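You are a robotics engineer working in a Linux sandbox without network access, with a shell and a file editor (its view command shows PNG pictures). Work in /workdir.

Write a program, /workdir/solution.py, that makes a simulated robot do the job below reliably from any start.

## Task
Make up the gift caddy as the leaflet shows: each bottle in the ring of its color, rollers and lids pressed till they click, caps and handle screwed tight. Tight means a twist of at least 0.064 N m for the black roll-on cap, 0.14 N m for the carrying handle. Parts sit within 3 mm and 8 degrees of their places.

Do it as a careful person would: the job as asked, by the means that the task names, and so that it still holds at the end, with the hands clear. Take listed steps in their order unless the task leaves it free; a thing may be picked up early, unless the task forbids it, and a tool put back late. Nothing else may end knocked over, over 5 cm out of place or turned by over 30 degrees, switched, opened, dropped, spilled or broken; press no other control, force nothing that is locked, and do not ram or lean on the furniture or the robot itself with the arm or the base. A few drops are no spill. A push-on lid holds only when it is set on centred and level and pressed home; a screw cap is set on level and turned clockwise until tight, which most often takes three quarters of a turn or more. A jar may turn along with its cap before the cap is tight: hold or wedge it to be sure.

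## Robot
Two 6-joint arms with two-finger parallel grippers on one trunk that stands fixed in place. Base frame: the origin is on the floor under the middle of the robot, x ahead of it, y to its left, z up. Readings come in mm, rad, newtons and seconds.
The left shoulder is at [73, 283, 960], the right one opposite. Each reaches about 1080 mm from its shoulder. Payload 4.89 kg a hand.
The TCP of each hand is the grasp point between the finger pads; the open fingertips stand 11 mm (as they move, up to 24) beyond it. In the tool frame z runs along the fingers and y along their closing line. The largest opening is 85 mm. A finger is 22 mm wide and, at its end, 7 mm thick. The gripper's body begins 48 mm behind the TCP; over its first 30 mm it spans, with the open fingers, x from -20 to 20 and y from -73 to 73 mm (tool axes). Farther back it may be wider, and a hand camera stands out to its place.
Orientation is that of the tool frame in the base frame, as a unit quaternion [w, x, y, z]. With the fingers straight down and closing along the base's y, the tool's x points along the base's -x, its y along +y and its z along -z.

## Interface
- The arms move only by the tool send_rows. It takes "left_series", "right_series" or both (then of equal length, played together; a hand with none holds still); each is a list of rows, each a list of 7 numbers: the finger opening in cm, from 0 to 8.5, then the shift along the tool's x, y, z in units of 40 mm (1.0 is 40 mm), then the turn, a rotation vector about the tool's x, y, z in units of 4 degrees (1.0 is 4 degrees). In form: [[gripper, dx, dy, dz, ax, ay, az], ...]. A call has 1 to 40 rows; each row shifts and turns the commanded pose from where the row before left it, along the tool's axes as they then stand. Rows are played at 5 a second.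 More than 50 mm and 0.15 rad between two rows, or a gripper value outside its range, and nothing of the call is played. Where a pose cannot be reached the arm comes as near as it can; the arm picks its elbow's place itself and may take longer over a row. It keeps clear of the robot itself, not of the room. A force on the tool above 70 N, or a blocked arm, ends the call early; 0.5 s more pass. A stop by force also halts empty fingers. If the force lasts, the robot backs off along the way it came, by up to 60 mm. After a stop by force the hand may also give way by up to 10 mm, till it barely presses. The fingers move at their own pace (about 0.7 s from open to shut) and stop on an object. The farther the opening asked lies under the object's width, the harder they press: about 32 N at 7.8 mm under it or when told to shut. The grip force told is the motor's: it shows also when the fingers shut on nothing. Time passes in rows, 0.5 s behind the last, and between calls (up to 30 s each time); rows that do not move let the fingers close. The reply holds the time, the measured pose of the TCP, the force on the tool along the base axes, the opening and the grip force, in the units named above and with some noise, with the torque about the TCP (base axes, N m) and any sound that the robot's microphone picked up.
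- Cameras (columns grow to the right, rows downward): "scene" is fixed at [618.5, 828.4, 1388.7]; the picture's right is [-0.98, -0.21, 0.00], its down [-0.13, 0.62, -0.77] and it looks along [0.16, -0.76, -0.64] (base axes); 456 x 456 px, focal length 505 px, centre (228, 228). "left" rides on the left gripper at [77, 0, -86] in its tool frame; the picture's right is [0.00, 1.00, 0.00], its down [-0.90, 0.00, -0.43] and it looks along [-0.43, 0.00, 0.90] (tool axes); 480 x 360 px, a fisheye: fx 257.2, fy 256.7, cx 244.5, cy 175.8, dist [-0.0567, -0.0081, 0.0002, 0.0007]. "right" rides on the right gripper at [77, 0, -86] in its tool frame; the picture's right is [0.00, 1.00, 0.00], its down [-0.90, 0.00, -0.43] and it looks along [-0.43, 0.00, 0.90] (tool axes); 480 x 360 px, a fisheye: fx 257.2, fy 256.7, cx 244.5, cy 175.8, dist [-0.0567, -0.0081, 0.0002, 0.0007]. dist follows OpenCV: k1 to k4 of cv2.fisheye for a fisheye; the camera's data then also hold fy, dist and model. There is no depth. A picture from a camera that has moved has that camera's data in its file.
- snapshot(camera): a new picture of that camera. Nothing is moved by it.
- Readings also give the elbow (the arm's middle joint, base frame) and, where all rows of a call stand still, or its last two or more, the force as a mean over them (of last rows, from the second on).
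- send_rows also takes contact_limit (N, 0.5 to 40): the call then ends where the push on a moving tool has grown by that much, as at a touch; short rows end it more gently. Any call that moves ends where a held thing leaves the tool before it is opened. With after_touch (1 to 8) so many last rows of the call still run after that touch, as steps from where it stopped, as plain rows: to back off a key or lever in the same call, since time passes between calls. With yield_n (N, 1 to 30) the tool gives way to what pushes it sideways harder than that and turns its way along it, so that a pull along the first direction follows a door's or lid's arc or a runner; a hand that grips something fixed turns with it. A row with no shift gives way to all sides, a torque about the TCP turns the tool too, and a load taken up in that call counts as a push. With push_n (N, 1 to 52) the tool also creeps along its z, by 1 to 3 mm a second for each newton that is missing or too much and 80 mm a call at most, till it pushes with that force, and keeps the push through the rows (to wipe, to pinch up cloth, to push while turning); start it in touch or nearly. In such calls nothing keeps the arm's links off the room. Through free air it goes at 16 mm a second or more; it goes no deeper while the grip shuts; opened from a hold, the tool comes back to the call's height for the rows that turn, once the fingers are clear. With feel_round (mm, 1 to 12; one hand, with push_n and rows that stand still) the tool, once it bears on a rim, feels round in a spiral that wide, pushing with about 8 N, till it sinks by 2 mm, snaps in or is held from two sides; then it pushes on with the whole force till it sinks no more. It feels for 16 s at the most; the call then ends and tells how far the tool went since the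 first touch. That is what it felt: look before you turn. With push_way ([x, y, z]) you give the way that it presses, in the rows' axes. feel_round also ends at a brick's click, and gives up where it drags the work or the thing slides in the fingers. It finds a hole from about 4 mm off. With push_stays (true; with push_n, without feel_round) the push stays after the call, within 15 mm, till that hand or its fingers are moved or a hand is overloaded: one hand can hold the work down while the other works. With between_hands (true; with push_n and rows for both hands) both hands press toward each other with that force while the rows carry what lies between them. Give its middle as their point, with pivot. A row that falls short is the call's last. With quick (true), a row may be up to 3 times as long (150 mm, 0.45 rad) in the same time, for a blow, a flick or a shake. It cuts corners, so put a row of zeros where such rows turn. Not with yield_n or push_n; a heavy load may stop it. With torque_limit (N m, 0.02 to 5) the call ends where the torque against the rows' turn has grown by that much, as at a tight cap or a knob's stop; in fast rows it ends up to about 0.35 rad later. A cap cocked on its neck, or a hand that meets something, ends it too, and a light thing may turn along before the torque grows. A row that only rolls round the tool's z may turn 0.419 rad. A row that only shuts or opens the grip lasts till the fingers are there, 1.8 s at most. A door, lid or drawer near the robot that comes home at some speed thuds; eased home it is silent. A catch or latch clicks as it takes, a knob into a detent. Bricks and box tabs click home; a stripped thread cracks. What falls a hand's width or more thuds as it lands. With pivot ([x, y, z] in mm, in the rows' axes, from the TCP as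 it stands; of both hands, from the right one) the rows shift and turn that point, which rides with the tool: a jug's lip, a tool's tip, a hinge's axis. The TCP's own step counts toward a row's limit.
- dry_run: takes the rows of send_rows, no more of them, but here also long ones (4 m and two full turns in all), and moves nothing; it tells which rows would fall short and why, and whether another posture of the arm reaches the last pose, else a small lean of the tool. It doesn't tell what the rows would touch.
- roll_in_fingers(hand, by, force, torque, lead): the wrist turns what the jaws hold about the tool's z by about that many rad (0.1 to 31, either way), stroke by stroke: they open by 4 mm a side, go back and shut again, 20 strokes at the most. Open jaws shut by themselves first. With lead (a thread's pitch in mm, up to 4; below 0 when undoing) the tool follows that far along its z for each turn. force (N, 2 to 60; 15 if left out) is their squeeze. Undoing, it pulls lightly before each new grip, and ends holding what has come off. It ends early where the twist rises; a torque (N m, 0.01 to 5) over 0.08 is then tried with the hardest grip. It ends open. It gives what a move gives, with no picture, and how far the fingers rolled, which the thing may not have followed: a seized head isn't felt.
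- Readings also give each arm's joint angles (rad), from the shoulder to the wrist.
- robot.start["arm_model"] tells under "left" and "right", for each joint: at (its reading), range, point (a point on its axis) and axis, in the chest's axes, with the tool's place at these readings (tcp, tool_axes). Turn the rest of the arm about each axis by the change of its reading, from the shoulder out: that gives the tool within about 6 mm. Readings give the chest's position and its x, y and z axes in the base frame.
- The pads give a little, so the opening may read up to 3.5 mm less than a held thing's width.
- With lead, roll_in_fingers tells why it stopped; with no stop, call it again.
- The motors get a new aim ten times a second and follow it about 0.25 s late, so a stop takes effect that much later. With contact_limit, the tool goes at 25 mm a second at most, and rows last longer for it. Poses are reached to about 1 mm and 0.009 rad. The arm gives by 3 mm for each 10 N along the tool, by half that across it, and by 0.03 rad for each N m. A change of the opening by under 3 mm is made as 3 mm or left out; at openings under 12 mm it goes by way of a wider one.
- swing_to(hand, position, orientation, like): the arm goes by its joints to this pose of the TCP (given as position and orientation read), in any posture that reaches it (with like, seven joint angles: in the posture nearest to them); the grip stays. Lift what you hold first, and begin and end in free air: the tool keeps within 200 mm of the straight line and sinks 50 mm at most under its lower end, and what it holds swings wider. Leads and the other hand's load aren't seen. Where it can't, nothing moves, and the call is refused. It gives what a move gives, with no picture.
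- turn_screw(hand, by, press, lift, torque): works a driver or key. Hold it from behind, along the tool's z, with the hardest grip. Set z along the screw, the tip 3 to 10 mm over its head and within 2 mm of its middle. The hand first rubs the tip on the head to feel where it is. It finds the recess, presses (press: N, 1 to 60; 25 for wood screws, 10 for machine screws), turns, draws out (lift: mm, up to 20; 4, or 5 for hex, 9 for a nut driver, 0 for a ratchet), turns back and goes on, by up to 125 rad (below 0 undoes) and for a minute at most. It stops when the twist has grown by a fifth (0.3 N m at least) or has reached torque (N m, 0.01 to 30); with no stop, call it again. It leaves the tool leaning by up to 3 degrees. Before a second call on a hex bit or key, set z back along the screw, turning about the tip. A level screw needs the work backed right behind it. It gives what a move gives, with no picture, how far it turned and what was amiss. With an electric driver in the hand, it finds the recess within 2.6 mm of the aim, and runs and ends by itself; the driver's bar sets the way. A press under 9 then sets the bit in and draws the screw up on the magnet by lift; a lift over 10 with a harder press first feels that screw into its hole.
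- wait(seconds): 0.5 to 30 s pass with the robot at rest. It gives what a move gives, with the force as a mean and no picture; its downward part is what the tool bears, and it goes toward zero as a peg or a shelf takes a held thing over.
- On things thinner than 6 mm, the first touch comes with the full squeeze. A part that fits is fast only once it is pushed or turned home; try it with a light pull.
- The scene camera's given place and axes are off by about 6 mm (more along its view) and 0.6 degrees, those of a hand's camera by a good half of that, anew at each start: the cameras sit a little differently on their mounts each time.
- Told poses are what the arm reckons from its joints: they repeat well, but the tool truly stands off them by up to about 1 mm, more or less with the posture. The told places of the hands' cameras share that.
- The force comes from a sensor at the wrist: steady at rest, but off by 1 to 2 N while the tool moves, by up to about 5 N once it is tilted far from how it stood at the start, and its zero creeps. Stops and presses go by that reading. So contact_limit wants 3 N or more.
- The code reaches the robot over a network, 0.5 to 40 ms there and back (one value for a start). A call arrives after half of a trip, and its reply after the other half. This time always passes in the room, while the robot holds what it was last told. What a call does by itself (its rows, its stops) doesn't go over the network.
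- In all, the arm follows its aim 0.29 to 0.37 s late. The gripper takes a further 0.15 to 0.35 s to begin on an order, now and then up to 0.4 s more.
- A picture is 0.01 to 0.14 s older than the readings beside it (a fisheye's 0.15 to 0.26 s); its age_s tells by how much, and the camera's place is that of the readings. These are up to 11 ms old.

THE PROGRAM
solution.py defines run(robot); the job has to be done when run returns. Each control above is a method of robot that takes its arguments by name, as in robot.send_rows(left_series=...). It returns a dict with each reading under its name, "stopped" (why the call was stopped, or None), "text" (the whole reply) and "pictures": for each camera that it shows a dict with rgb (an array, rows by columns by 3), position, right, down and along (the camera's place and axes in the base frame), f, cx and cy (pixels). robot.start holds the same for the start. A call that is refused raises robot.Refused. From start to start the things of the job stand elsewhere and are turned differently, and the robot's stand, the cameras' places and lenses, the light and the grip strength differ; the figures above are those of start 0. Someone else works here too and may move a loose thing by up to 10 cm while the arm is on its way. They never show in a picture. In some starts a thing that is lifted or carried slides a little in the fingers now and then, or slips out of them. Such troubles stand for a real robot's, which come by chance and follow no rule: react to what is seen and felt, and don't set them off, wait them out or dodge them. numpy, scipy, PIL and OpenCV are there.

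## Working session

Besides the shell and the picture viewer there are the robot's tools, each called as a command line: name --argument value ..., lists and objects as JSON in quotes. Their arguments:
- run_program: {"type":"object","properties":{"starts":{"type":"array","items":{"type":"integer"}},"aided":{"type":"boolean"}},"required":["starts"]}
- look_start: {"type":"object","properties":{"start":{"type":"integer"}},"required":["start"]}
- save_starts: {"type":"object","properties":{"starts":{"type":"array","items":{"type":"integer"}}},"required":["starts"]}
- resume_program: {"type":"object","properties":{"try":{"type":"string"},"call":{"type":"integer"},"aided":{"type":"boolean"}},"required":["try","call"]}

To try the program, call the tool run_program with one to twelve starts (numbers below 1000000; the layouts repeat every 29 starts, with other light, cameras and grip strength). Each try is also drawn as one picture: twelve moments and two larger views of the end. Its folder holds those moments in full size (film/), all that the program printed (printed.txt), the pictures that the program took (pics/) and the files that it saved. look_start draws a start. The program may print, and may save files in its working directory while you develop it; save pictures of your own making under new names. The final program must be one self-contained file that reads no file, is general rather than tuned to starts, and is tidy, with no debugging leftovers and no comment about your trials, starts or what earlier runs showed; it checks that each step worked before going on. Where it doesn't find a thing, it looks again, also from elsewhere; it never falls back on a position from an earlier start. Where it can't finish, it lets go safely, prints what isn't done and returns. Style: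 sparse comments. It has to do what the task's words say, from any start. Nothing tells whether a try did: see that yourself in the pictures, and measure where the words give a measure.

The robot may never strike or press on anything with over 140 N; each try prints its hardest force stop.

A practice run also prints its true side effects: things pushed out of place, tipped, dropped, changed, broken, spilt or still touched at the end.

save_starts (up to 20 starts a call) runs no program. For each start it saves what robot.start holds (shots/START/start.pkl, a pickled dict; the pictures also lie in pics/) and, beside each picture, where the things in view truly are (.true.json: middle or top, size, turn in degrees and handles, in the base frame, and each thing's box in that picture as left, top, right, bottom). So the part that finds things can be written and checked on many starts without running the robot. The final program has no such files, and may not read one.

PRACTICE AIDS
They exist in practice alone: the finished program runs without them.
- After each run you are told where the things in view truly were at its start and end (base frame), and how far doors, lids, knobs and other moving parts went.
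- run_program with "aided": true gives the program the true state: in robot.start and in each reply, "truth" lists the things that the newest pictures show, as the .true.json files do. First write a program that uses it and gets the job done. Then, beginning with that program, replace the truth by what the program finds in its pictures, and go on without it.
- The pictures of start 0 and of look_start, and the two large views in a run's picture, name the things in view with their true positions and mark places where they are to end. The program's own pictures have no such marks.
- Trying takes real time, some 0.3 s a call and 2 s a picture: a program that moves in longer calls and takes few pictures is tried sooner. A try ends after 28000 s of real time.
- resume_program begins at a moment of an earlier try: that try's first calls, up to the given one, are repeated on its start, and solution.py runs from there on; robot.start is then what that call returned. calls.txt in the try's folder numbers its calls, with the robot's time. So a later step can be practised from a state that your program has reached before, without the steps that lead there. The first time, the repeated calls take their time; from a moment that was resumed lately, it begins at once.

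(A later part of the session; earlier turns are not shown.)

```bash
cd /workdir && cat src/d_plan.py src/e_robot.py
```

```text
# ---------------------------------------------------------------- planning

SOLID = np.dtype([("p", "f4", 3), ("R", "f4", (3, 3)), ("half", "f4", 3), ("round", "?"), ("extent", "f4", 3)])
Grasp = namedtuple("Grasp", "p R width cost")
Stance = namedtuple("Stance", "cost p R opening")
Plan = namedtuple("Plan", "cost grasp stances")
Strokes = namedtuple("Strokes", "cost grasp first last")

# Where the pads may close on a part: from height, to height, width.
GRIPS = {
    "bottle": [(0, 57, 26)], "roller": [(8, 17.5, 16)], "cap": [(0, 31, 25.6)], "pot": [(0, 35, 44)],
    "lid": [(0, 12, 49.5)], "dipper": [(63.5, 84.5, 22), (0, 62, 9.2)], "handle": [(17, 112, 12), (118, 131, 31)],
}
STANDOFF, HOVER, TRAVEL_ROOM, STROKE_PLAY = 55.0, 40.0, 20.0, 10.0
CRUISE = TABLE + 105
SPINS = turn(UP * (np.arange(24) * np.pi / 12)[:, None])


def solid(p, R, half, is_round=False):
    return np.array([(p, R, half, is_round, abs(R) @ half)], SOLID)


def box(low, high):
    return solid(np.add(low, high) / 2, np.eye(3), np.subtract(high, low) / 2)


def solids_of(thing):
    def post(at, low, high, radius):
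        return solid(thing.at([*at, (low + high) / 2]), thing.R, [radius, radius, (high - low) / 2], True)

    if thing.kind in PARTS:
        return np.hstack([post((0, 0), cut[0][0], cut[-1][0], max(r for _, r in cut)) for cut in PROFILES[thing.kind]])
    if thing.kind == "leaflet":
        x, z = LEAFLET[1]
        R = thing.R @ turn([0, np.arctan2(x, z), 0])
        return solid(thing.at([x / 2, 0, z / 2]) + R[:, 0] * 34, R, [40, LEAFLET_HALF_WIDTH + 12, np.hypot(x, z) / 2 + 12])
    size = CADDY_SIZE if thing.kind == "caddy" else BOARD_SIZE
    return np.hstack([solid(thing.p, thing.R, size)] + [
        post(at, size[2], size[2] + height, radius) for at, radius, height in STANDS.get(thing.kind, ())])


def room(balls, solids, others=None, most=TRAVEL_ROOM + 5):
    """The least distance from each set of balls to the solids and to other balls."""
    flat = np.ascontiguousarray(balls.reshape(-1, 4).T, np.float32)
    centres, radii = flat[:3], flat[3]
    low, high = (centres - radii).min(1) - most, (centres + radii).max(1) + most
    least = radii + most
    for p, R, half, is_round, _ in solids[((solids["p"] + solids["extent"] > low)
                                           & (solids["p"] - solids["extent"] < high)).all(1)]:
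        off = abs(R.T @ centres - (p @ R)[:, None])
        if is_round:
            off[1] = np.sqrt(off[0] ** 2 + off[1] ** 2)
            off, half = off[1:], half[1:]
        off = np.maximum(off - half[:, None], 0)
        least = np.minimum(least, np.sqrt((off * off).sum(0)))
    if others is not None:
        near = others[((others[:, :3] + others[:, 3:] > low) & (others[:, :3] - others[:, 3:] < high)).all(1)]
        if len(near):
            least = np.minimum(least, (cdist(centres.T, near[:, :3]) - near[:, 3]).min(1))
    return (least - radii).reshape(balls.shape[:-1]).min(-1)


def skin(part):
    """Small balls that cover a part."""
    rings = [(h, np.interp(h, *zip(*cut))) for cut in PROFILES[part.kind]
             for h in np.linspace(cut[0][0], cut[-1][0], 2 + int(cut[-1][0] - cut[0][0]) // 12)]
    points = part.at(lathe(rings)[::2])
    return np.column_stack([points, np.ones(len(points))])


def sweep_room(arm, p, R, sweep, solids, others=None):
    """The room along short straight moves, each (opening, back along the tool, up), and the joints' margin."""
    at = np.array([p - R[..., 2] * back + UP * up for _, back, up in sweep])
    q, margin = arm.joints(at, np.broadcast_to(R, at.shape + (3,)))
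    hand = np.array([carry(hand_balls(round(opening)), here, R) for (opening, _, _), here in zip(sweep, at)])
    groups = hand[..., :-BODY_BALLS, :], hand[..., -BODY_BALLS:, :], arm.balls(q)
    return np.min([room(balls, solids, others, 8) for balls in groups], (0, 1)), margin.min(0)


def strain(clear, margin):
    """A cost that grows as the room or the joints' margin shrinks."""
    cost = 2 / np.clip(clear + 0.5, 0.1, 8) + 0.05 / np.clip(margin + 0.02, 0.01, 0.3)
    return np.where((clear > 0.4) & (margin > 0.01), cost, np.inf)


@lru_cache
def grasps(kind):
    """Tool poses in the part's frame. Each stands for all its turns about the part's axis."""
    found, own = {}, solids_of(Thing(kind, np.zeros(3), np.eye(3)))
    for low, high, width in GRIPS[kind]:
        tip, line = fingertip(width), np.arange(low, high, 0.25)[:, None] * UP
        for lean in rad(np.arange(-180, 180, 15)):
            R = downward(0, lean)
            shallow = (width / 2 - 1.8 - PAD_HALF_WIDTH * abs(np.cos(lean))) / max(abs(np.sin(lean)), 0.1)
            heights = np.arange(low - 3, high + 5, max(2, (high - low) / 8))
            for depth, height in itertools.product({np.clip(shallow, -6, 12), 6, 12}, heights):
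                p = UP * height - R[:, 2] * (tip - depth)
                x, _, z = ((line - p) @ R).T
                contact = np.sum((abs(x) < PAD_HALF_WIDTH) & (z < tip) & (z > tip - PAD_LENGTH)) / 4
                if contact > 6.5 and room(carry(hand_balls(round(width) + 3), p, R), own) > 0.8:
                    cost = 10 / min(contact, 22) + abs(height - LENGTH[kind] / 2) / 200
                    found[lean, *np.round(p)] = Grasp(p, R, width, cost)
    return [*found.values(), *pinches(kind)]


def pinches(kind):
    """Grasps from end to end or on the slant, to get a short part out of a corner."""
    corners = np.array([(0, side * r, h) for cut in PROFILES[kind] for h, r in cut for side in (-1, 1)])
    for slant in rad([30, 45, 60, 90] if kind == "roller" else [90] * (LENGTH[kind] < 40)):
        tilted = turn([slant, 0, 0])
        reach = corners @ tilted[:, 1]
        ends, width = corners[[reach.argmin(), reach.argmax()]], round(np.ptp(reach))
        middle = ends.mean(0) if slant < 1.5 else UP * LENGTH[kind] / 2
        for lean, aside in itertools.product(np.arange(12 if slant < 1.5 else 1) * np.pi / 6, (-6, -3, 0, 3, 6)):
            R = tilted @ turn([0, lean, 0])
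            depth = min(RADIUS[kind] - 2.5, 12)
            yield Grasp(middle + R @ [aside, 0, depth - fingertip(width)], R, width, 3.5 - slant + abs(aside) / 6)


def grasp_of(load, width):
    """The grasp by which a hand holds its load, which is given in the tool's frame."""
    return Grasp(-load.p @ load.R, load.R.T, width, 0.0)


class Station:
    """The ways in which an arm can take a part from one pose, or leave it there."""

    def __init__(self, arm, part, solids, choice=None, others=None, rise=HOVER):
        self.arm, self.solids, self.others, self.rise, self.known = arm, solids, others, rise, {}
        self.grasps = choice or grasps(part.kind)
        spins = part.R @ SPINS
        self.p = part.p + np.einsum("sij,gj->gsi", spins, [grasp.p for grasp in self.grasps])
        self.R = spins @ np.array([grasp.R for grasp in self.grasps])[:, None]
        self.ease, self.least = np.full((2, *self.p.shape[:2]), np.inf)
        widths = np.array([[grasp.width] for grasp in self.grasps])
        for width in np.unique(widths):
            able = (widths == width) & (self.R[..., 2, 2] < -0.15)
            p, R, balls = self.p[able], self.R[able], hand_balls(round(width))
            if able.any():
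                q, margin = arm.joints(p, R)
                tips = balls[(balls[:, 2] > fingertip(width) - 8) & (balls[:, 0] != 0)]
                clear = np.minimum(room(carry(tips, p, R), solids, most=8), room(carry(balls[-3:], p, R), solids, most=8))
                self.ease[able] = 2 * (1 + R[:, 2, 2]) + 0.05 * abs(q[:, 5])
                self.least[able] = self.ease[able] + strain(clear, margin)

    def stance(self, index):
        """The best way to stand with one grasp, if there is any."""
        if index not in self.known:
            width, best, order = self.grasps[index].width, None, np.argsort(self.least[index])
            for spins in np.split(order, 6):
                spins = spins[self.least[index, spins] < (best.cost - 0.1 if best else np.inf)]
                if not len(spins):
                    break
                p, R = self.p[index, spins], self.R[index, spins]
                shut = self.check(p, R, [(width, 0, self.rise * f) for f in (0, 0.35, 1)])
                for play in (18, 10, 5) if np.isfinite(strain(*shut)).any() else ():
                    clear, margin = np.minimum(shut, self.check(p, R, [
                        (width + play, back, 0) for back in (0, 12, 28, STANDOFF)]))
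                    costs = self.ease[index, spins] + strain(np.minimum(clear, play / 2), margin)
                    i = costs.argmin()
                    if costs[i] < (best.cost if best else np.inf):
                        best = Stance(costs[i], p[i], R[i], width + play)
            self.known[index] = best
        return self.known[index]

    def check(self, p, R, sweep):
        return sweep_room(self.arm, p, R, sweep, self.solids, self.others)


def best_plan(*stations, limit=12.0):
    """The grasp that serves all the stations best, with its stance at each."""
    bounds = sum(station.least.min(1) for station in stations) + [grasp.cost for grasp in stations[0].grasps]
    best = None
    for count, index in enumerate(np.argsort(bounds)):
        if bounds[index] + 0.01 * count >= limit:
            break
        if all(station.stance(index) for station in stations):
            grasp, stances = stations[0].grasps[index], [station.stance(index) for station in stations]
            cost = grasp.cost + sum(stance.cost for stance in stances)
            if cost < limit:
                best, limit = Plan(cost, grasp, stances), cost
    return best


def resting_poses(part, spot):
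    """The ways in which a part can be left on a spot of the table."""
    kind = part.kind
    standing = [part.moved(spot, np.eye(3))] * (kind in ("bottle", "cap", "pot", "lid"))
    return standing + [part.moved(spot + UP * RADIUS[kind] - axis * LENGTH[kind] / 2, upright(axis))
                       for axis in heading(np.arange(8) * np.pi / 4)]


def holds(arm, bottle, solids):
    """The stances in which a hand can hold a seated bottle from the side, the best first."""
    width, found = GRIPS["bottle"][0][2], []
    for lean, height in itertools.product(rad([50, 56, 62, 68, -62, -70, -78, -86]), (36, 46)):
        R = SPINS @ downward(0, lean)
        p = bottle.at(UP * height) - R[..., 2] * (fingertip(width) - 10)
        sweep = [(width, 0, 0)] + [(width + STROKE_PLAY, back, 0) for back in (0, 12, 28, STANDOFF)]
        costs = strain(*sweep_room(arm, p, R, sweep, solids)) + R[:, 2, 2] ** 2
        found += [Stance(*stance, width + STROKE_PLAY) for stance in zip(costs, p, R) if np.isfinite(stance[0])]
    return sorted(found, key=lambda stance: stance.cost)


def presses(kind):
    """Poses of the shut fingertips on the middle of a part's top."""
    found = []
    for lean in rad([0, 10, -10, 20, -20, 30, -30]):
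        R = downward(0, lean)
        edge = -np.sign(R[2, 0]) * (kind == "lid" and lean != 0) * PAD_HALF_WIDTH
        found.append(Grasp(UP * LENGTH[kind] - R @ [edge, 0, fingertip(0)], R, 0, 3 * abs(lean)))
    return found


def strokes(arm, part, solids, hindrances):
    """For each set of balls to keep clear of, the best strokes, clockwise from the first angle to the last."""
    angles = -np.arange(48) * np.pi / 24
    spins, ways = part.R @ turn(UP * angles[:, None]), []
    low, high, width = GRIPS[part.kind][-1]
    sweep = [(width, 0, -5), (width + STROKE_PLAY, 0, 0), (width + STROKE_PLAY, 0, HOVER)]
    for lean in rad([0, 8, -8, 15, -15, 23, -23, 30, -30]):
        R = downward(0, lean)
        depth = min(high - low + 3, 20)
        grasp = Grasp(UP * (high - depth) - R[:, 2] * (fingertip(width) - 3 * abs(lean)), R, width, 4 * abs(lean))
        p, R = part.p + spins @ grasp.p, spins @ grasp.R
        ways.append((grasp, p, R, *sweep_room(arm, p, R, sweep, solids)))
    for others in hindrances:
        best = Strokes(np.inf, None, 0, 0)
        for grasp, p, R, clear, margin in ways:
            able, clear = np.isfinite(strain(clear - 2, margin - 0.02)), clear.copy()
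            if able.any() and grasp.cost < best.cost:
                clear[able] = np.minimum(clear[able], sweep_room(arm, p[able], R[able], sweep[:2], solids[:0], others)[0] - 1)
                costs = np.tile(strain(clear - 2, margin - 0.02), 2)
                for count in (3, 4, 6, 9, 12, 16, 22, 30, 40):
                    worst = grasp.cost + 16 / count + sliding_window_view(costs, count + 1).max(1)[:48]
                    if worst.min() < best.cost:
                        first = angles[worst.argmin()]
                        best = Strokes(worst.min(), grasp, first, first + count * angles[1])
        yield best


def lookouts(arm, target, distances):
    """Tool poses whose camera sees the target clear of the fingers, with their eyes and joints."""
    yaw, pitch, distance = np.array(list(itertools.product(
        np.arange(16) * np.pi / 8, rad(np.arange(-60, 76, 15)), distances))).T
    R = turn(UP * yaw[:, None]) @ turn([0, -1, 0] * pitch[:, None]) @ downward()
    lean = CAMERA_LEAN - rad(6)
    eye = target - R @ [-np.sin(lean), 0, np.cos(lean)] * distance[:, None]
    p = eye - R @ CAMERA_AT
    q, margin = arm.joints(p, R)
    able = margin > 0.06
    return p[able], R[able], eye[able], q[able]


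def legs(arm, stops):
    return [np.linspace(a, b, 2 + int(max(abs(b - a).max() / 0.04, norm(arm.pose(a)[0] - arm.pose(b)[0]) / 12)))
            for a, b in zip(stops, stops[1:]) if abs(b - a).max() > 1e-4]


def route(arm, start, goal, balls, solids, others):
    """Legs of joint angles from one pose to another. The balls are given in the tool frame."""
    def measure(q):
        p, R = arm.pose(q)
        hand, (solved, margin) = carry(balls, p, R), arm.joints(p, R)
        clear = np.minimum(room(hand, solids, others), room(arm.balls(q), solids, others))
        return p, (hand[..., 2] - hand[..., 3]).min(1), clear, margin - abs(solved - q).max(1)

    def free(stops, rising=0.0):
        """Whether a way keeps its distance. Near its ends it may be as low and as close as they are."""
        p, lowest, clear, margin = measure(np.vstack([stops[0], *legs(arm, stops)]))
        away = p[:, None] - ends
        floor = (end_lowest + 3 * rising * (norm(away[..., :2]) - 15) - 3).min(1)
        need = (end_clear + rising * norm(away) - 1).min(1)
        return (margin.min() > min(0, *end_margin) - 1e-4 and (lowest >= np.minimum(floor, CRUISE)).all()
                and (clear >= np.minimum(need, TRAVEL_ROOM)).all())

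    def raised(p, R, level):
        places = np.r_[p[:2], level] + unit((arm.base - p) * [1, 1, 0]) * np.arange(0, 120, 10)[:, None]
        q, margin = arm.joints(places, np.tile(R, (len(places), 1, 1)))
        return q[(margin > 0.02).argmax()]

    first, last = arm.joints(*start)[0], arm.joints(*goal)[0]
    ends, end_lowest, end_clear, end_margin = measure(np.array([first, last]))
    tries = [()]
    for level in ends[:, 2].max() + np.array([0, 30, 60, 100, 150, 210]):
        a, b = raised(*start, level), raised(*goal, level)
        tries += [(a,), (b,), (a, b)]
    for rising, vias in itertools.product((0.25, 0), tries):
        if free([first, *vias, last], rising):
            return legs(arm, [first, *vias, last])
    stops = detour(first, last, free)
    return stops and legs(arm, stops)


def detour(first, last, free):
    """Grows a tree of free steps from either end till the two meet."""
    trees, random = ([[first]], [[last]]), np.random.default_rng()
    for i in range(500):
        aim = first + (last - first) * random.random(6) + random.normal([0, -0.3, 0.3, 0, 0, 0], 0.6)
        path = min(trees[i % 2], key=lambda path: norm(path[-1] - aim))
        path = path + [path[-1] + unit(aim - path[-1]) * random.uniform(0.1, 0.6)]
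        if free(path[-2:]):
            trees[i % 2].append(path)
            back = min(trees[1 - i % 2], key=lambda back: norm(back[-1] - path[-1]))
            if free([path[-1], back[-1]]):
                stops = back + path[::-1] if i % 2 else path + back[::-1]
                for k in range(len(stops) - 2, 0, -1):
                    if free([stops[k - 1], stops[k + 1]]):
                        del stops[k]
                return stops
    return None
# ---------------------------------------------------------------- the hands

ROW_SHIFT, ROW_TURN, SQUEEZE = 45.0, 0.14, 8.0


class Link:
    """The robot, with its latest readings and a count of the clicks that it has heard."""

    def __init__(self, robot):
        self.robot, self.readings, self.clicks = robot, dict(robot.start), 0

    def call(self, control, **arguments):
        try:
            reply = getattr(self.robot, control)(**arguments)
        except self.robot.Refused as refusal:
            raise Trouble(f"a call was refused: {refusal}") from None
        self.readings.update(reply)
        self.clicks += any(sound in str(reply.get("heard")) for sound in ("snap", "click"))
        return reply


class Hand:
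    """An arm with its gripper and camera. p and R are the pose last asked for; the load is in the tool's frame."""

    def __init__(self, link, name, net):
        self.link, self.name, self.net = link, name, net
        self.arm = Arm(link.robot.start, name)
        self.mount = Thing("mount", np.zeros(3), np.eye(3))
        self.opening, self.load, self.misses, self.busy = min(self.width, 85.0), None, 0, False
        self.sync()
        self.first_pads = pads(self.p, self.R, self.width)

    def reading(self, name):
        return np.array(self.link.readings[f"{self.name}_{name}"], float)

    @property
    def width(self):
        return float(np.clip(self.reading("gripper_width"), 0, 86))

    def measured(self):
        return self.reading("position"), Rotation.from_quat(self.reading("orientation")[[1, 2, 3, 0]]).as_matrix()

    def sync(self):
        self.p, self.R = self.measured()

    def holds(self):
        return self.reading("grasp_force") > 8 and self.width > self.opening + 3

    def carried(self):
        p, R = self.measured()
        return self.load.moved(p + R @ self.load.p, R @ self.load.R)

    def take(self, part):
        p, R = self.measured()
        self.load = part.moved((part.p - p) @ R, R.T @ part.R)

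    def shape(self, opening=None):
        """Balls in the tool frame that cover the hand and its load, now and at another opening."""
        openings = {round(min(width, 85)) for width in (self.width, self.width if opening is None else opening)}
        return np.vstack([*map(hand_balls, openings), *([skin(self.load)] if self.load else [])])

    def body(self, *poses, opening=None):
        """Balls that cover the arm, as it stands or at the given poses."""
        return np.vstack([balls for p, R in poses or [(self.p, self.R)]
                          for balls in (carry(self.shape(opening), p, R), self.arm.balls(self.arm.joints(p, R)[0]))])

    def play(self, poses, rest=0, **limits):
        """Goes through the poses, one a row, and rests for some rows. Tells whether a limit ended it."""
        poses = poses + [poses[-1]] * rest
        for first in range(0, len(poses), 40):
            rows = []
            for p, R in poses[first:first + 40]:
                shift, twist = (p - self.p) @ self.R / 40, np.degrees(turn_of(self.R.T @ R)) / 4
                rows.append([round(float(value), 6) for value in (self.opening / 10, *shift, *twist)])
                self.p, self.R = p, R
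            try:
                stopped = self.link.call("send_rows", **{self.name + "_series": rows}, **limits)["stopped"]
            except Trouble:
                self.sync()
                raise
            if stopped:
                self.sync()
            if self.load and not self.holds():
                raise Trouble(f"the {self.load.kind} slipped out of the fingers")
            if stopped and not limits:
                raise Trouble(stopped)
            if stopped:
                return True
        return False

    def move(self, p, R=None, step=ROW_SHIFT / 2, rest=0, **limits):
        twist = turn_of(self.R.T @ (self.R if R is None else R))
        count = int(max(norm(p - self.p) / step, norm(twist) / ROW_TURN)) + 1
        return self.play([(self.p + (p - self.p) * f, self.R @ turn(twist * f))
                          for f in np.arange(1, count + 1) / count], rest, **limits)

    def settle(self, p, R=None):
        """Goes to a pose in free air and takes out what is left of the miss."""
        R = self.R if R is None else R
        for _ in range(2):
            self.move(p, R, rest=2)
            self.sync()
            if norm(self.p - p) < 0.25 and norm(turn_of(self.R.T @ R)) < 0.004:
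                break

    def follow(self, legs):
        poses = [(self.p, self.R)]
        for leg in legs:
            p, R = self.arm.pose(leg)
            effort = np.maximum(norm(np.diff(p, axis=0)) / ROW_SHIFT,
                                norm(turn_of(np.swapaxes(R[:-1], 1, 2) @ R[1:])) / ROW_TURN)
            run = np.r_[0, np.cumsum(effort + 1e-9)]
            # The last row of each leg is a short one, so that the arm does not cut the corner.
            ease = min(0.3, run[-1] / 2)
            marks = np.r_[np.linspace(0, run[-1] - ease, 2 + int(run[-1] - ease))[1:], run[-1]]
            share = np.interp(marks, run, np.linspace(0, 1, len(run)))
            poses += zip(*self.arm.pose(leg[0] + (leg[-1] - leg[0]) * share[:, None]))
        self.play(poses[1:] or poses, rest=2)
        self.sync()

    def grip(self, opening):
        self.opening = float(np.clip(opening, 0, 85))
        self.play([(self.p, self.R)], rest=2)

    def push(self):
        """The upward force on the tool. It is exact after rows of rest."""
        return self.reading("mean force")[2]

    def view(self, picture):
        return View(picture, self.mount, segment(np.asarray(picture["rgb"]), self.net))

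    def look(self):
        return self.view(self.link.call("snapshot", camera=self.name)["pictures"][self.name])
```

```bash
cd /workdir && cat src/f_scene.py
```

```text
# ---------------------------------------------------------------- what is known of the table

Site = namedtuple("Site", "kind at colour")
# Heights of a part's foot over the table: where it meets its seat, where it is let go, and where it ends.
Seat = namedtuple("Seat", "mouth release home host")
SEATS = {
    "bottle": Seat(24.8, 9.8, 9, None), "roller": Seat(83, 78.5, 75.3, "bottle"), "cap": Seat(97, 76.6, 71.5, "bottle"),
    "pot": Seat(24.8, 9.8, 9, None), "lid": Seat(44, 37.5, 35.2, "pot"),
    "dipper": Seat(24.8, 9.8, 9, None), "handle": Seat(24.8, 18.2, 11.5, None),
}
SITES = ([Site(kind, at, colour) for kind in PARTS[:3] for at, colour in zip(RINGS, COLOURS)]
         + [Site(kind, at, None) for kind in ("pot", "lid") for at in WELLS]
         + [Site("dipper", DIPPER_HOLE, None), Site("handle", INSERT, None)])
COUNT = {kind: sum(site.kind == kind for site in SITES) for kind in PARTS}

CELL = 10
GRID = np.stack(np.meshgrid(np.arange(450.0, 1250, CELL), np.arange(-850.0, 850, CELL), TABLE, indexing="ij"), -1)[:, :, 0]
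REACH = (600, 1050), (-600, 600)
TRUNK = box((-500, -200, 0), (230, 200, 1100))


def top_view(views, *channels):
    """For each cell of the table's plane, the share of the views that show one of the channels there."""
    total = weight = 0
    for view in views:
        cover, *shares = view.read(GRID, "cover", *channels)
        near = (cover < 0.5) / norm(GRID - view.eye) ** 4
        total, weight = total + near * sum(shares), weight + near
    return total / (weight + 1e-13)


def witnessed(part, views):
    return sum(good > 0.5 * count > 3 for good, count in (support(part, view) for view in views))


def rested(part, views):
    """The part, set level if it plainly stands or lies flat on the table or on a board."""
    if LENGTH[part.kind] > 50 and part.axis[2] < -0.7:
        part = fit(flipped(part), views)
    tilt, doubt = np.arcsin(np.clip(part.axis[2], -1, 1)), rad({"roller": 20, "pot": 4, "lid": 4}.get(part.kind, 7))
    if abs(tilt) > np.pi / 2 - doubt:
        axis, height = UP * np.sign(tilt), LENGTH[part.kind] / 2
    elif abs(tilt) < doubt and part.kind not in ("dipper", "handle"):
        axis, height = unit(part.axis * [1, 1, 0]), RADIUS[part.kind]
    else:
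        return part
    for level in (TABLE, TABLE + BOARD_SIZE[2]):
        if abs(part.middle[2] - height - level) < 3:
            middle = np.r_[part.middle[:2], level + height]
            part = part.moved(middle - axis * LENGTH[part.kind] / 2, upright(axis))
            return fit(part, views, slack((5, 5, 1e-3), 1e-4, 1), (3, 2, 2))
    return part


class Scene:
    def __init__(self, wall):
        self.caddy, self.boards, self.leaflet, self.bare = None, [], None, None
        self.loose, self.seated = {}, {}
        # Till the table has been seen, the hands stay high, near, and no farther right than they began.
        self.bounds = np.hstack([TRUNK, box((560, -1500, 0), (1500, 1500, TABLE + 155)),
                                 box((950, -1500, 0), (1500, 1500, 1100)), box((-500, -1500, 0), (1500, wall, 2500))])

    def seat(self, site, height=None):
        """The part as it sits on a site, or as it would with its foot at some height."""
        local = self.seated.get(site, np.r_[site.at, SEATS[site.kind].home])
        hidden = {"roller": SEATS["roller"].mouth, "cap": 0, "lid": 0}.get(site.kind, CADDY_SIZE[2])
        foot = self.caddy.at(local if height is None else [*local[:2], height])
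        return Thing(site.kind, foot, np.eye(3), site.colour, self.caddy.p[2] + hidden)

    def solids(self, *without):
        things = [self.caddy, self.leaflet, *self.boards, *self.loose]
        things += [self.seat(site) for site in self.seated if site not in without]
        return np.hstack([self.bounds] + [solids_of(thing) for thing in things if thing and thing not in without])

    def find_caddy(self, views):
        caddy = find_flat("caddy", views, REACH)
        if agreement(caddy, facing(caddy.p, views) or views) < 0.12:
            raise Trouble("the caddy was not seen")
        self.caddy = caddy

    def track_caddy(self, views):
        """Follows the caddy's small moves, and tells whether it is still about there."""
        caddy = fit(self.caddy.moved(self.caddy.p, self.caddy.R), views, slack((5, 5, 0.1), 1e-4, 0.05), (14, 9, 6, 4, 3, 2))
        if agreement(caddy, views) > 0.4:
            self.caddy = caddy
        return self.caddy is caddy

    def survey(self, views):
        """Finds the table, the wall along its right edge, the leaflet, the boards and the parts."""
        top = top_view(views, "table", "board")
        x, y = GRID[:, 0, 0], GRID[0, :, 1]
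        front = x[(top[:, abs(y) < 500].mean(1) > 0.5).argmax()] - CELL
        beside = y[top[(x > front + CELL) & (x < front + 250)].mean(0) < 0.4]
        right, left = beside[beside < -400].max(initial=y[0]) + CELL, beside[beside > 400].min(initial=y[-1])
        table = (x[:, None] > front) & (y >= right) & (y < left)
        self.bare = table & ((top > 0.5) | (top_view(views, "caddy", "stand") > 0.3))
        self.bounds = np.hstack([TRUNK, box((front, -1500, 0), (1500, 1500, TABLE)),
                                 box((-500, -1500, 0), (1500, right + 5, 2500)),
                                 box((-500, -1500, 0), (front + 30, right + 35, 2500))])
        self.leaflet = find_leaflet(table & (top_view(views, "leaflet") > 0.6), views)
        self.boards = find_boards(GRID[table & (top_view(views, "board") > 0.5)], views)
        self.refresh(views)

    def refresh(self, views, centre=None, radius=130):
        """Brings the loose parts up to date, everywhere or round a point."""
        def near(point):
            return centre is None or norm((point - centre)[:2]) < radius

        for part in list(self.loose):
            seen = facing(part.middle, views)
            if near(part.middle) and len(seen) > 1:
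                again = fit(part.moved(part.p, part.R), seen, slack(1, 0.05), (5, 3, 2))
                good, count = np.sum([support(again, view) for view in seen], 0)
                if good < 0.35 * count - 3:
                    del self.loose[part]
        for kind in PARTS:
            known = [part for part in [*self.loose, *map(self.seat, self.seated)] if part.kind == kind]
            for part in find_parts(kind, views, known, near):
                self.enter(part, facing(part.middle, views, 8))

    def enter(self, part, views):
        """Enters a loose part, unless better ones leave no room for it."""
        part = rested(part, views)
        if part.kind == "bottle":
            part.colour = COLOURS[colour_votes(part.at(SHAPES["bottle"][1].inner), views).argmax()]
        self.loose[part] = merit(part, views)
        kept = {}
        for other in sorted(self.loose, key=self.loose.get, reverse=True):
            rivals = [thing for thing in [*kept, *map(self.seat, self.seated)] if clash(other, thing)]
            if not rivals and (self.loose[other] > 0.9 or sum(thing.kind == other.kind for thing in [*kept, *self.seated])
                               < COUNT[other.kind]):
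                kept[other] = self.loose[other]
        self.loose = kept
        return part

    def examine(self, part, views):
        """The part's pose from close views, or None if it is gone."""
        self.loose.pop(part, None)
        tries = [fit(part.moved(part.p, part.R), views), fit(flipped(part), views),
                 part_near(part.kind, [part.middle], views)]
        best = max(tries, key=lambda thing: merit(thing, views) + 0.03 * (thing is tries[0]))
        if witnessed(best, views) < 2 or norm(best.middle - part.middle) > 25:
            return None
        best = self.enter(best, views)
        return best if best in self.loose else None

    def spots(self, part, centre):
        """A few free, level places for a part, well apart from each other."""
        solids, size, options = self.solids(part), LENGTH[part.kind] / 2 + 40, []
        cells = GRID.reshape(-1, 3)
        bare = self.bare.ravel() | (cdist(cells[:, :2], [part.middle[:2]])[:, 0] < LENGTH[part.kind] / 2)
        inland = cv2.distanceTransform(bare.reshape(self.bare.shape).astype(np.uint8), cv2.DIST_L2, 5).ravel() * CELL
        on_board = np.max([(BOARD_SIZE - abs(board.local(cells)))[:, :2].min(1) for board in self.boards] or [0 * inland], 0)
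        for level, space in ((TABLE, inland - 5), (TABLE + BOARD_SIZE[2], np.minimum(inland, 1.6 * on_board))):
            places = np.column_stack([cells[:, :2], np.tile([level + 6, 0], (len(cells), 1))])[:, None]
            above = solids[solids["p"][:, 2] + solids["extent"][:, 2] > level + 3]
            space = np.minimum(space, room(places, above, most=size))
            options += [(space[i] - 0.06 * norm(cells[i, :2] - centre), np.r_[cells[i, :2], level])
                        for i in np.flatnonzero(space > size - 22)]
        chosen = []
        for _, spot in sorted(options, key=lambda option: -option[0]):
            if len(chosen) < 4 and all(norm(spot - other) > 70 for other in chosen):
                chosen.append(spot)
        return chosen


def clash(thing, other):
    if thing.kind == other.kind:
        return overlap(thing, other)
    return any(room(np.r_[a.middle, 0][None], solids_of(b)) <= 0 for a, b in ((thing, other), (other, thing)))


def find_leaflet(mask, views):
    labels = cv2.connectedComponents(mask.astype(np.uint8))[1]
    cells = GRID[mask & (labels == np.bincount(labels[mask], minlength=1).argmax())]
    if len(cells) < 150:
        return None
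    foot = cells[cells[:, 0] < np.percentile(cells[:, 0], 2) + 60]
    tries = [fit(Thing("leaflet", [foot[:, 0].min() + 10, foot[:, 1].mean() + aside, TABLE], np.eye(3)), views,
                 slack((50, 50, 0.01), 1e-4, 0.3), (30, 25, 20, 14, 10, 6, 4)) for aside in (-60, 0, 60)]
    return max(tries, key=lambda thing: agreement(thing, views))


def find_boards(cells, views):
    boards = []
    while len(boards) < len(STANDS) and len(cells) > 150:
        crowd = cdist(cells, cells) < BOARD_SIZE[0] * 1.3
        group = cells[crowd[crowd.sum(1).argmax()]]
        centre, _, degrees = cv2.minAreaRect(group[:, :2].astype(np.float32))
        near = facing(np.r_[centre, TABLE], views, 10) or views
        tries = [fit(Thing(kind, [*centre, TABLE], turn(UP * rad(degrees + 90 * quarter))), near,
                     slack((50, 50, 0.01), 1e-4, 1), (14, 10, 6, 4, 3, 2)) for kind in STANDS for quarter in range(4)]
        boards.append(max(tries, key=lambda thing: merit(thing, near)))
        cells = cells[(abs(boards[-1].local(cells)) - BOARD_SIZE)[:, :2].max(1) > 25]
    return boards
```

```bash
cd /workdir && sed -n 1,330p src/g_job.py
```

```text
# ---------------------------------------------------------------- moving and looking

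SLIM = 20.0


def sights(elevation, *azimuths):
    """Directions from which to look at something."""
    return heading(np.array(azimuths, float)) * np.cos(rad(elevation)) + UP * np.sin(rad(elevation))


def azimuth(vector):
    return np.arctan2(vector[1], vector[0])


class Cell:
    """The two hands over the table."""

    def __init__(self, robot):
        self.link, net = Link(robot), unpack(WEIGHTS)
        self.hands = [Hand(self.link, name, net) for name in HANDS]
        right = self.hands[1].body()
        self.scene = Scene((right[:, 1] - right[:, 3]).min() - TRAVEL_ROOM - 5)

    def other(self, hand):
        return self.hands[hand is self.hands[0]]

    def travel(self, hand, p, R, opening=None, then=(), shove=True):
        """Takes a hand to a pose. The other makes room for the way there, and for the poses that follow."""
        other = self.other(hand)
        for last in (False, True) if shove and not other.busy else (True,):
            if last or gap(hand.body((p, R), *then), other.body()) > TRAVEL_ROOM - 5:
                legs = route(hand.arm, (hand.p, hand.R), (p, R), hand.shape(opening), self.scene.solids(), other.body())
                if legs is not None:
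                    hand.opening = hand.opening if opening is None else opening
                    return hand.follow(legs)
            if not last:
                self.park_all(other, hand)
        raise Trouble(f"the {hand.name} hand has no free way")

    def park(self, hand):
        self.travel(hand, np.array([480, SIDE[hand.name] * 330, 1060.0]), downward(), shove=False)

    def park_all(self, hand, blocker):
        """Parks a hand, and before it the other if that is in the way."""
        try:
            self.park(hand)
        except Trouble:
            self.park(blocker)
            self.park(hand)

    def vantage(self, hand, target, wanted, distances, earlier=(), others=None, floor=CRUISE - 15):
        """A free pose for looking at a target from about one of the wanted directions, but not as before."""
        p, R, eye, q = lookouts(hand.arm, target, [*distances, 1.25 * max(distances), 1.6 * max(distances)])
        sight, now = unit(eye - target), hand.arm.joints(hand.p, hand.R)[0]
        cost = 4 * (1 - (sight @ wanted.T).max(1)) + norm(eye - target) / 70 + 0.2 * abs(q - now).max(1)
        for view in earlier:
            cost += 8 * np.maximum(sight @ unit(view.eye - target) - 0.7, 0)
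        solids, best = self.scene.solids(), None
        for batch in np.array_split(np.argsort(cost), len(cost) // 30 + 1):
            if not len(batch) or best and best[0] < cost[batch[0]]:
                break
            balls = carry(hand_balls(SLIM), p[batch], R[batch])
            clear = np.minimum(room(balls, solids, others), room(hand.arm.balls(q[batch]), solids, others))
            line = target + sight[batch, None] * np.arange(32, min(distances) - 10, 8)[:, None]
            hidden = room(np.concatenate([line, np.zeros_like(line[..., :1])], -1), solids, others) < 3
            free = (clear > TRAVEL_ROOM) & ((balls[..., 2] - balls[..., 3]).min(1) > floor)
            costs = np.where(free, cost[batch] + 2 * hidden, np.inf)
            if costs.min() < (best[0] if best else np.inf):
                best = costs.min(), batch[costs.argmin()]
        if not best:
            raise Trouble(f"the {hand.name} hand has no place to look from")
        return p[best[1]], R[best[1]]

    def look_at(self, hand, target, wanted, distances, earlier=(), others=None, floor=CRUISE - 15):
        other = self.other(hand)
        if others is None and (other.busy or other.load):
            others = other.body()
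        self.travel(hand, *self.vantage(hand, target, wanted, distances, earlier, others, floor), SLIM, shove=others is None)
        return hand.look()

    def sweep(self, turned=0.0):
        """Looks over the whole table, each hand over its own half."""
        for hand in self.hands:
            side = SIDE[hand.name]
            for x, y, bearing in ((700, 420, -150), (830, 440, -100), (950, 350, 180), (930, 150, 150),
                                  (820, 240, 100), (700, 180, 160)):
                try:
                    yield self.look_at(hand, np.array([x, side * y, TABLE + 15]),
                                       sights(62, side * rad(bearing) + turned), (230, 270, 320))
                except Trouble:
                    continue

    def circle(self, hand, count, distances=(220, 260, 310), elevation=58):
        """Views of the caddy from several sides."""
        views = []
        for _ in range(count):
            views.append(self.look_at(hand, self.scene.caddy.at([0, 0, 35]), sights(elevation, *np.arange(12) * np.pi / 6),
                                      distances, views))
        return views

    def survey(self, turned=0.0):
        """Finds everything on the table, and how the cameras truly sit."""
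        scene, pictures = self.scene, self.link.robot.start["pictures"]
        views = list(self.sweep(turned))
        scene.find_caddy(views)
        close = [view for hand in self.hands[::-1] for view in self.circle(hand, 3)]
        scene.find_caddy(close)
        priors = {scene.caddy: ON_TABLE, **{hand.mount: MOUNT for hand in self.hands}}
        pairs = [(scene.caddy, view) for view in close + facing(scene.caddy.p, views)]
        for hand in self.hands:
            view = hand.view(pictures[hand.name])
            for pad in hand.first_pads:
                priors[pad] = FIXED
                pairs.append((pad, view))
        adjust(priors, pairs, (12, 9, 7, 5, 3, 2, 2))
        if agreement(scene.caddy, close) < 0.6:
            raise Trouble("the cameras do not agree on the caddy")
        scene.survey(views + close)

    def regain_caddy(self):
        hand = min(self.hands, key=lambda hand: bool(hand.load))
        views = self.circle(hand, 3, (280, 330, 380))
        self.scene.find_caddy(views)
        self.scene.refresh(views)

    def withdraw(self, hand):
        """Gets a hand out from among the things, up or back, whichever has more room."""
        hand.sync()
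        if hand.load and not hand.holds():
            hand.load = None
        if hand.p[2] > CRUISE + 90:
            return
        solids, balls = self.scene.solids(), hand.shape()
        ends = [hand.p + way * HOVER * far for far in (1, 0.5) for way in (UP, -hand.R[:, 2], unit(UP - hand.R[:, 2]))]
        ends = [end for end in ends if hand.arm.joints(end, hand.R)[1] > -0.03]
        if ends:
            hand.move(max(ends, key=lambda end: room(carry(balls, end, hand.R), solids, self.other(hand).body())),
                      step=5, rest=1, contact_limit=25)
            hand.sync()


# ---------------------------------------------------------------- the job

# The pitch, how far the hand bears down, the twist (N m) taken as tight, and the least and most turn till then.
Thread = namedtuple("Thread", "pitch bearing tight least most")
THREADS = {"cap": Thread(3.0, 1.2, 0.15, 3.5, 20), "handle": Thread(1.25, 2.5, 0.23, 16, 50)}
PRESSED = ("roller", "lid")
PROBES = np.vstack([[0, 0, 0], 0.9 * heading(np.arange(4) * np.pi / 2), 1.7 * heading((np.arange(6) + 0.5) * np.pi / 3)])
STEPS = 14


def title(site):
    return " ".join(filter(None, (site.colour, site.kind)))


def held_slack(R, shift=4.0, tilt=0.2):
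    """How firmly the pose of a part between the pads is known."""
    axes = block_diag(R, R)
    return axes @ np.diag(np.array([shift, 0.05, shift, 0.005, tilt, 0.005]) ** -2.0) @ axes.T


class Job(Cell):
    def __init__(self, robot):
        super().__init__(robot)
        self.done, self.clicked, self.turned, self.steps = set(), set(), {}, Counter()

    def suits(self, part, site):
        return part.kind == site.kind and (part.kind != "bottle" or part.colour == site.colour)

    def seat_station(self, hand, site, solids, choice=None):
        seat = SEATS[site.kind]
        return Station(hand.arm, self.scene.seat(site, seat.release), solids, choice, rise=seat.mouth - seat.release + 25)

    def direct(self, part, site, solids, limit):
        """The best hand and plan for taking a part straight to its site."""
        best = None
        for hand in self.hands:
            here = Station(hand.arm, part, solids)
            if here.least.min() < limit and (plan := best_plan(here, self.seat_station(hand, site, solids), limit=limit)):
                best, limit = (plan, hand, part), plan.cost
        return best

    def layovers(self, hand, part, site):
        """Poses in which to put a part down, with the cost of taking it on to its site from there."""
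        solids, found = self.scene.solids(part), []
        centre = np.array([740, SIDE[hand.name] * 230])
        for spot in self.scene.spots(part, centre):
            for pose in resting_poses(part, spot):
                if room(skin(pose) + [0, 0, 5, 0], solids) > 2.5:
                    onward = site and self.direct(pose, site, solids, 7)
                    found.append(((onward[0].cost if onward else 9) + 0.7 * (pose.axis[2] < 0.5), pose))
        return sorted(found, key=lambda option: option[0])

    def indirect(self, part, site):
        """The best hand and plan for taking a part to a place from which it can go on."""
        solids, best, limit = self.scene.solids(part), None, 24.0
        for hand in sorted(self.hands, key=lambda hand: -SIDE[hand.name] * part.p[1]):
            here = Station(hand.arm, part, solids)
            if best or not (alone := best_plan(here)):
                continue
            for onward, pose in self.layovers(hand, part, site):
                if onward + alone.cost + 0.5 < limit and (
                        plan := best_plan(here, Station(hand.arm, pose, solids), limit=limit - onward)):
                    best, limit = (plan, hand, part), plan.cost + onward
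        return best

    def choose(self, parts, site):
        """The plan, hand and part with which to go on. A part in the way is moved first."""
        best, limit = None, 5.6
        for part in parts if site else ():
            if option := self.direct(part, site, self.scene.solids(part), limit):
                best, limit = option, option[0].cost
        for part in parts:
            best = best or self.indirect(part, site)
        for part in parts if site else ():
            for other in sorted(self.scene.loose, key=lambda other: norm(other.middle - part.middle))[1:4]:
                solids = self.scene.solids(part, other)
                if not best and any(best_plan(Station(hand.arm, part, solids)) for hand in self.hands):
                    best = self.indirect(other, None)
        if not best:
            raise Trouble(f"no grasp reaches the {parts[0].kind}")
        return best

    def find(self, site):
        """The loose parts that suit a site. If none is known, it looks for them."""
        views, looks = [], itertools.chain(self.sweep(), self.sweep(np.pi / 2), self.sweep(np.pi))
        while not (parts := [part for part in self.scene.loose if self.suits(part, site)]):
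            more = list(itertools.islice(looks, 6))
            if not more:
                raise Trouble(f"no {title(site)} was found")
            views += more
            self.scene.track_caddy(facing(self.scene.caddy.p, views) or views)
            self.scene.refresh(views)
        return parts

    def fetch(self, site):
        """Looks closely at a part for the site and picks it up."""
        scene = self.scene
        _, hand, part = self.choose(self.find(site), site)
        onward, bearing, views = site if self.suits(part, site) else None, azimuth(part.axis), []
        for _ in range(2):
            wanted = sights(50, *bearing + (np.arange(12) * np.pi / 6 if abs(part.axis[2]) > 0.9 else
                                            np.array([0.6, -0.6, np.pi + 0.6, np.pi - 0.6])))
            views.append(self.look_at(hand, part.middle, wanted, (165, 190, 230), views))
        scene.boards = [fit(board, views, slack((1, 1, 1e-3), 1e-5, 0.01), (6, 4, 3))
                        if norm(board.p - part.p) < 220 else board for board in scene.boards]
        for _ in range(3):
            kind, middle = part.kind, part.middle
            part = scene.examine(part, views)
            scene.refresh(views, middle)
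            if not part:
                raise Trouble(f"the {kind} is not where it was")
            if onward and not self.suits(part, site):
                raise Trouble("the bottle has another colour")
            (_, grasp, (stance, *_)), hand, part = self.choose([part], onward)
            self.travel(hand, stance.p - stance.R[:, 2] * STANDOFF, stance.R, stance.opening,
                        [(stance.p, stance.R), (stance.p + UP * HOVER, stance.R)])
            views.append(hand.look())
            seen = rested(fit(part.moved(part.p, part.R), views), views)
            good, count = support(seen, views[-1])
            if good < 0.3 * count - 3:
                del scene.loose[part]
                raise Trouble(f"the {kind} is not where it was")
            swing = np.cross(part.axis, seen.axis)
            if norm(seen.middle - part.middle) + norm(swing) * 12 < 3.5:
                del scene.loose[part]
                scene.loose[seen] = 1.0
                p = seen.middle + turn(swing) @ (stance.p - part.middle)
                return self.pick(hand, seen, p, turn(swing) @ stance.R, grasp.width)
        raise Trouble(f"the pose of the {part.kind} stays unclear")

    def pick(self, hand, part, p, R, width):
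        opening = hand.opening
        hand.settle(p - R[:, 2] * 32, R)
        if hand.move(p, R, step=4, rest=1, contact_limit=5):
            if norm(hand.p - p) > 3:
                raise Trouble(f"the fingers met something on the way to the {part.kind}")
            hand.move(hand.p + UP * 0.8)
        hand.grip(width - SQUEEZE)
        if not hand.holds():
            hand.grip(opening)
            raise Trouble(f"the fingers missed the {part.kind}")
        hand.take(part)
        hand.misses = 0
        del self.scene.loose[part]
        if abs(hand.load.axis[1]) < 0.3:
            hand.load = hand.load.moved(hand.load.p * [1, 0, 1], upright(unit(hand.load.axis * [1, 0, 1])))
        if hand.move(hand.p + UP * HOVER, step=5, rest=2, contact_limit=15):
            raise Trouble(f"the {part.kind} is caught")
        hand.sync()
        self.read_load(hand, hand.look())
        return hand

    def read_load(self, hand, view):
        """Measures how the load sits between the fingers; it may have slid or turned."""
        part, R = hand.carried(), hand.measured()[1]
        prior = held_slack(R) if abs(hand.load.axis[1]) < 0.1 else slack(3, 0.2)
        tries = [part.moved(part.p, part.R)]
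        if agreement(fit(tries[0], [view], prior, (10, 7, 5, 3, 2)), [view]) < 0.7:
            for angle, slide in itertools.product((0, -0.4, 0.4), (0, -9, 9)):
                swing = turn(R[:, 1] * angle)
                tries.append(fit(part.moved(hand.p + swing @ (part.at(UP * slide) - hand.p), swing @ part.R),
                                 [view], prior, (16, 10, 7, 5, 3, 2)))
        if LENGTH[part.kind] < 40:
            tries.append(fit(flipped(part), [view], prior, (10, 7, 5, 3, 2)))
        best = max(tries, key=lambda thing: merit(thing, [view]) + 0.12 * (thing is tries[0]))
        if agreement(best, [view]) > 0.5:
            hand.take(best)

    def aim(self, hand, foot, axis, R):
        """The tool pose nearest to R that gives the load a foot and an axis."""
        R = Rotation.align_vectors(axis, R @ hand.load.axis)[0].as_matrix() @ R
        return foot - R @ hand.load.p, R

    def let_go(self, hand, opening):
        hand.load = None
        hand.grip(opening)
        hand.move(hand.p - hand.R[:, 2] * STANDOFF, step=10, rest=2)
        hand.sync()

    def put_down(self, hand, site):
        """Leaves the load on a free spot, if possible so that it can be taken to the site from there."""
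        part, solids, best = hand.carried(), self.scene.solids(), None
        choice = [grasp_of(hand.load, hand.width)]
        for onward, pose in self.layovers(hand, part, site):
            if best and onward + 0.5 > best[0]:
                break
            pose = pose.moved(pose.p + UP, pose.R)
            stance = Station(hand.arm, pose, solids, choice).stance(0)
            if stance and (not best or onward + stance.cost < best[0]):
```

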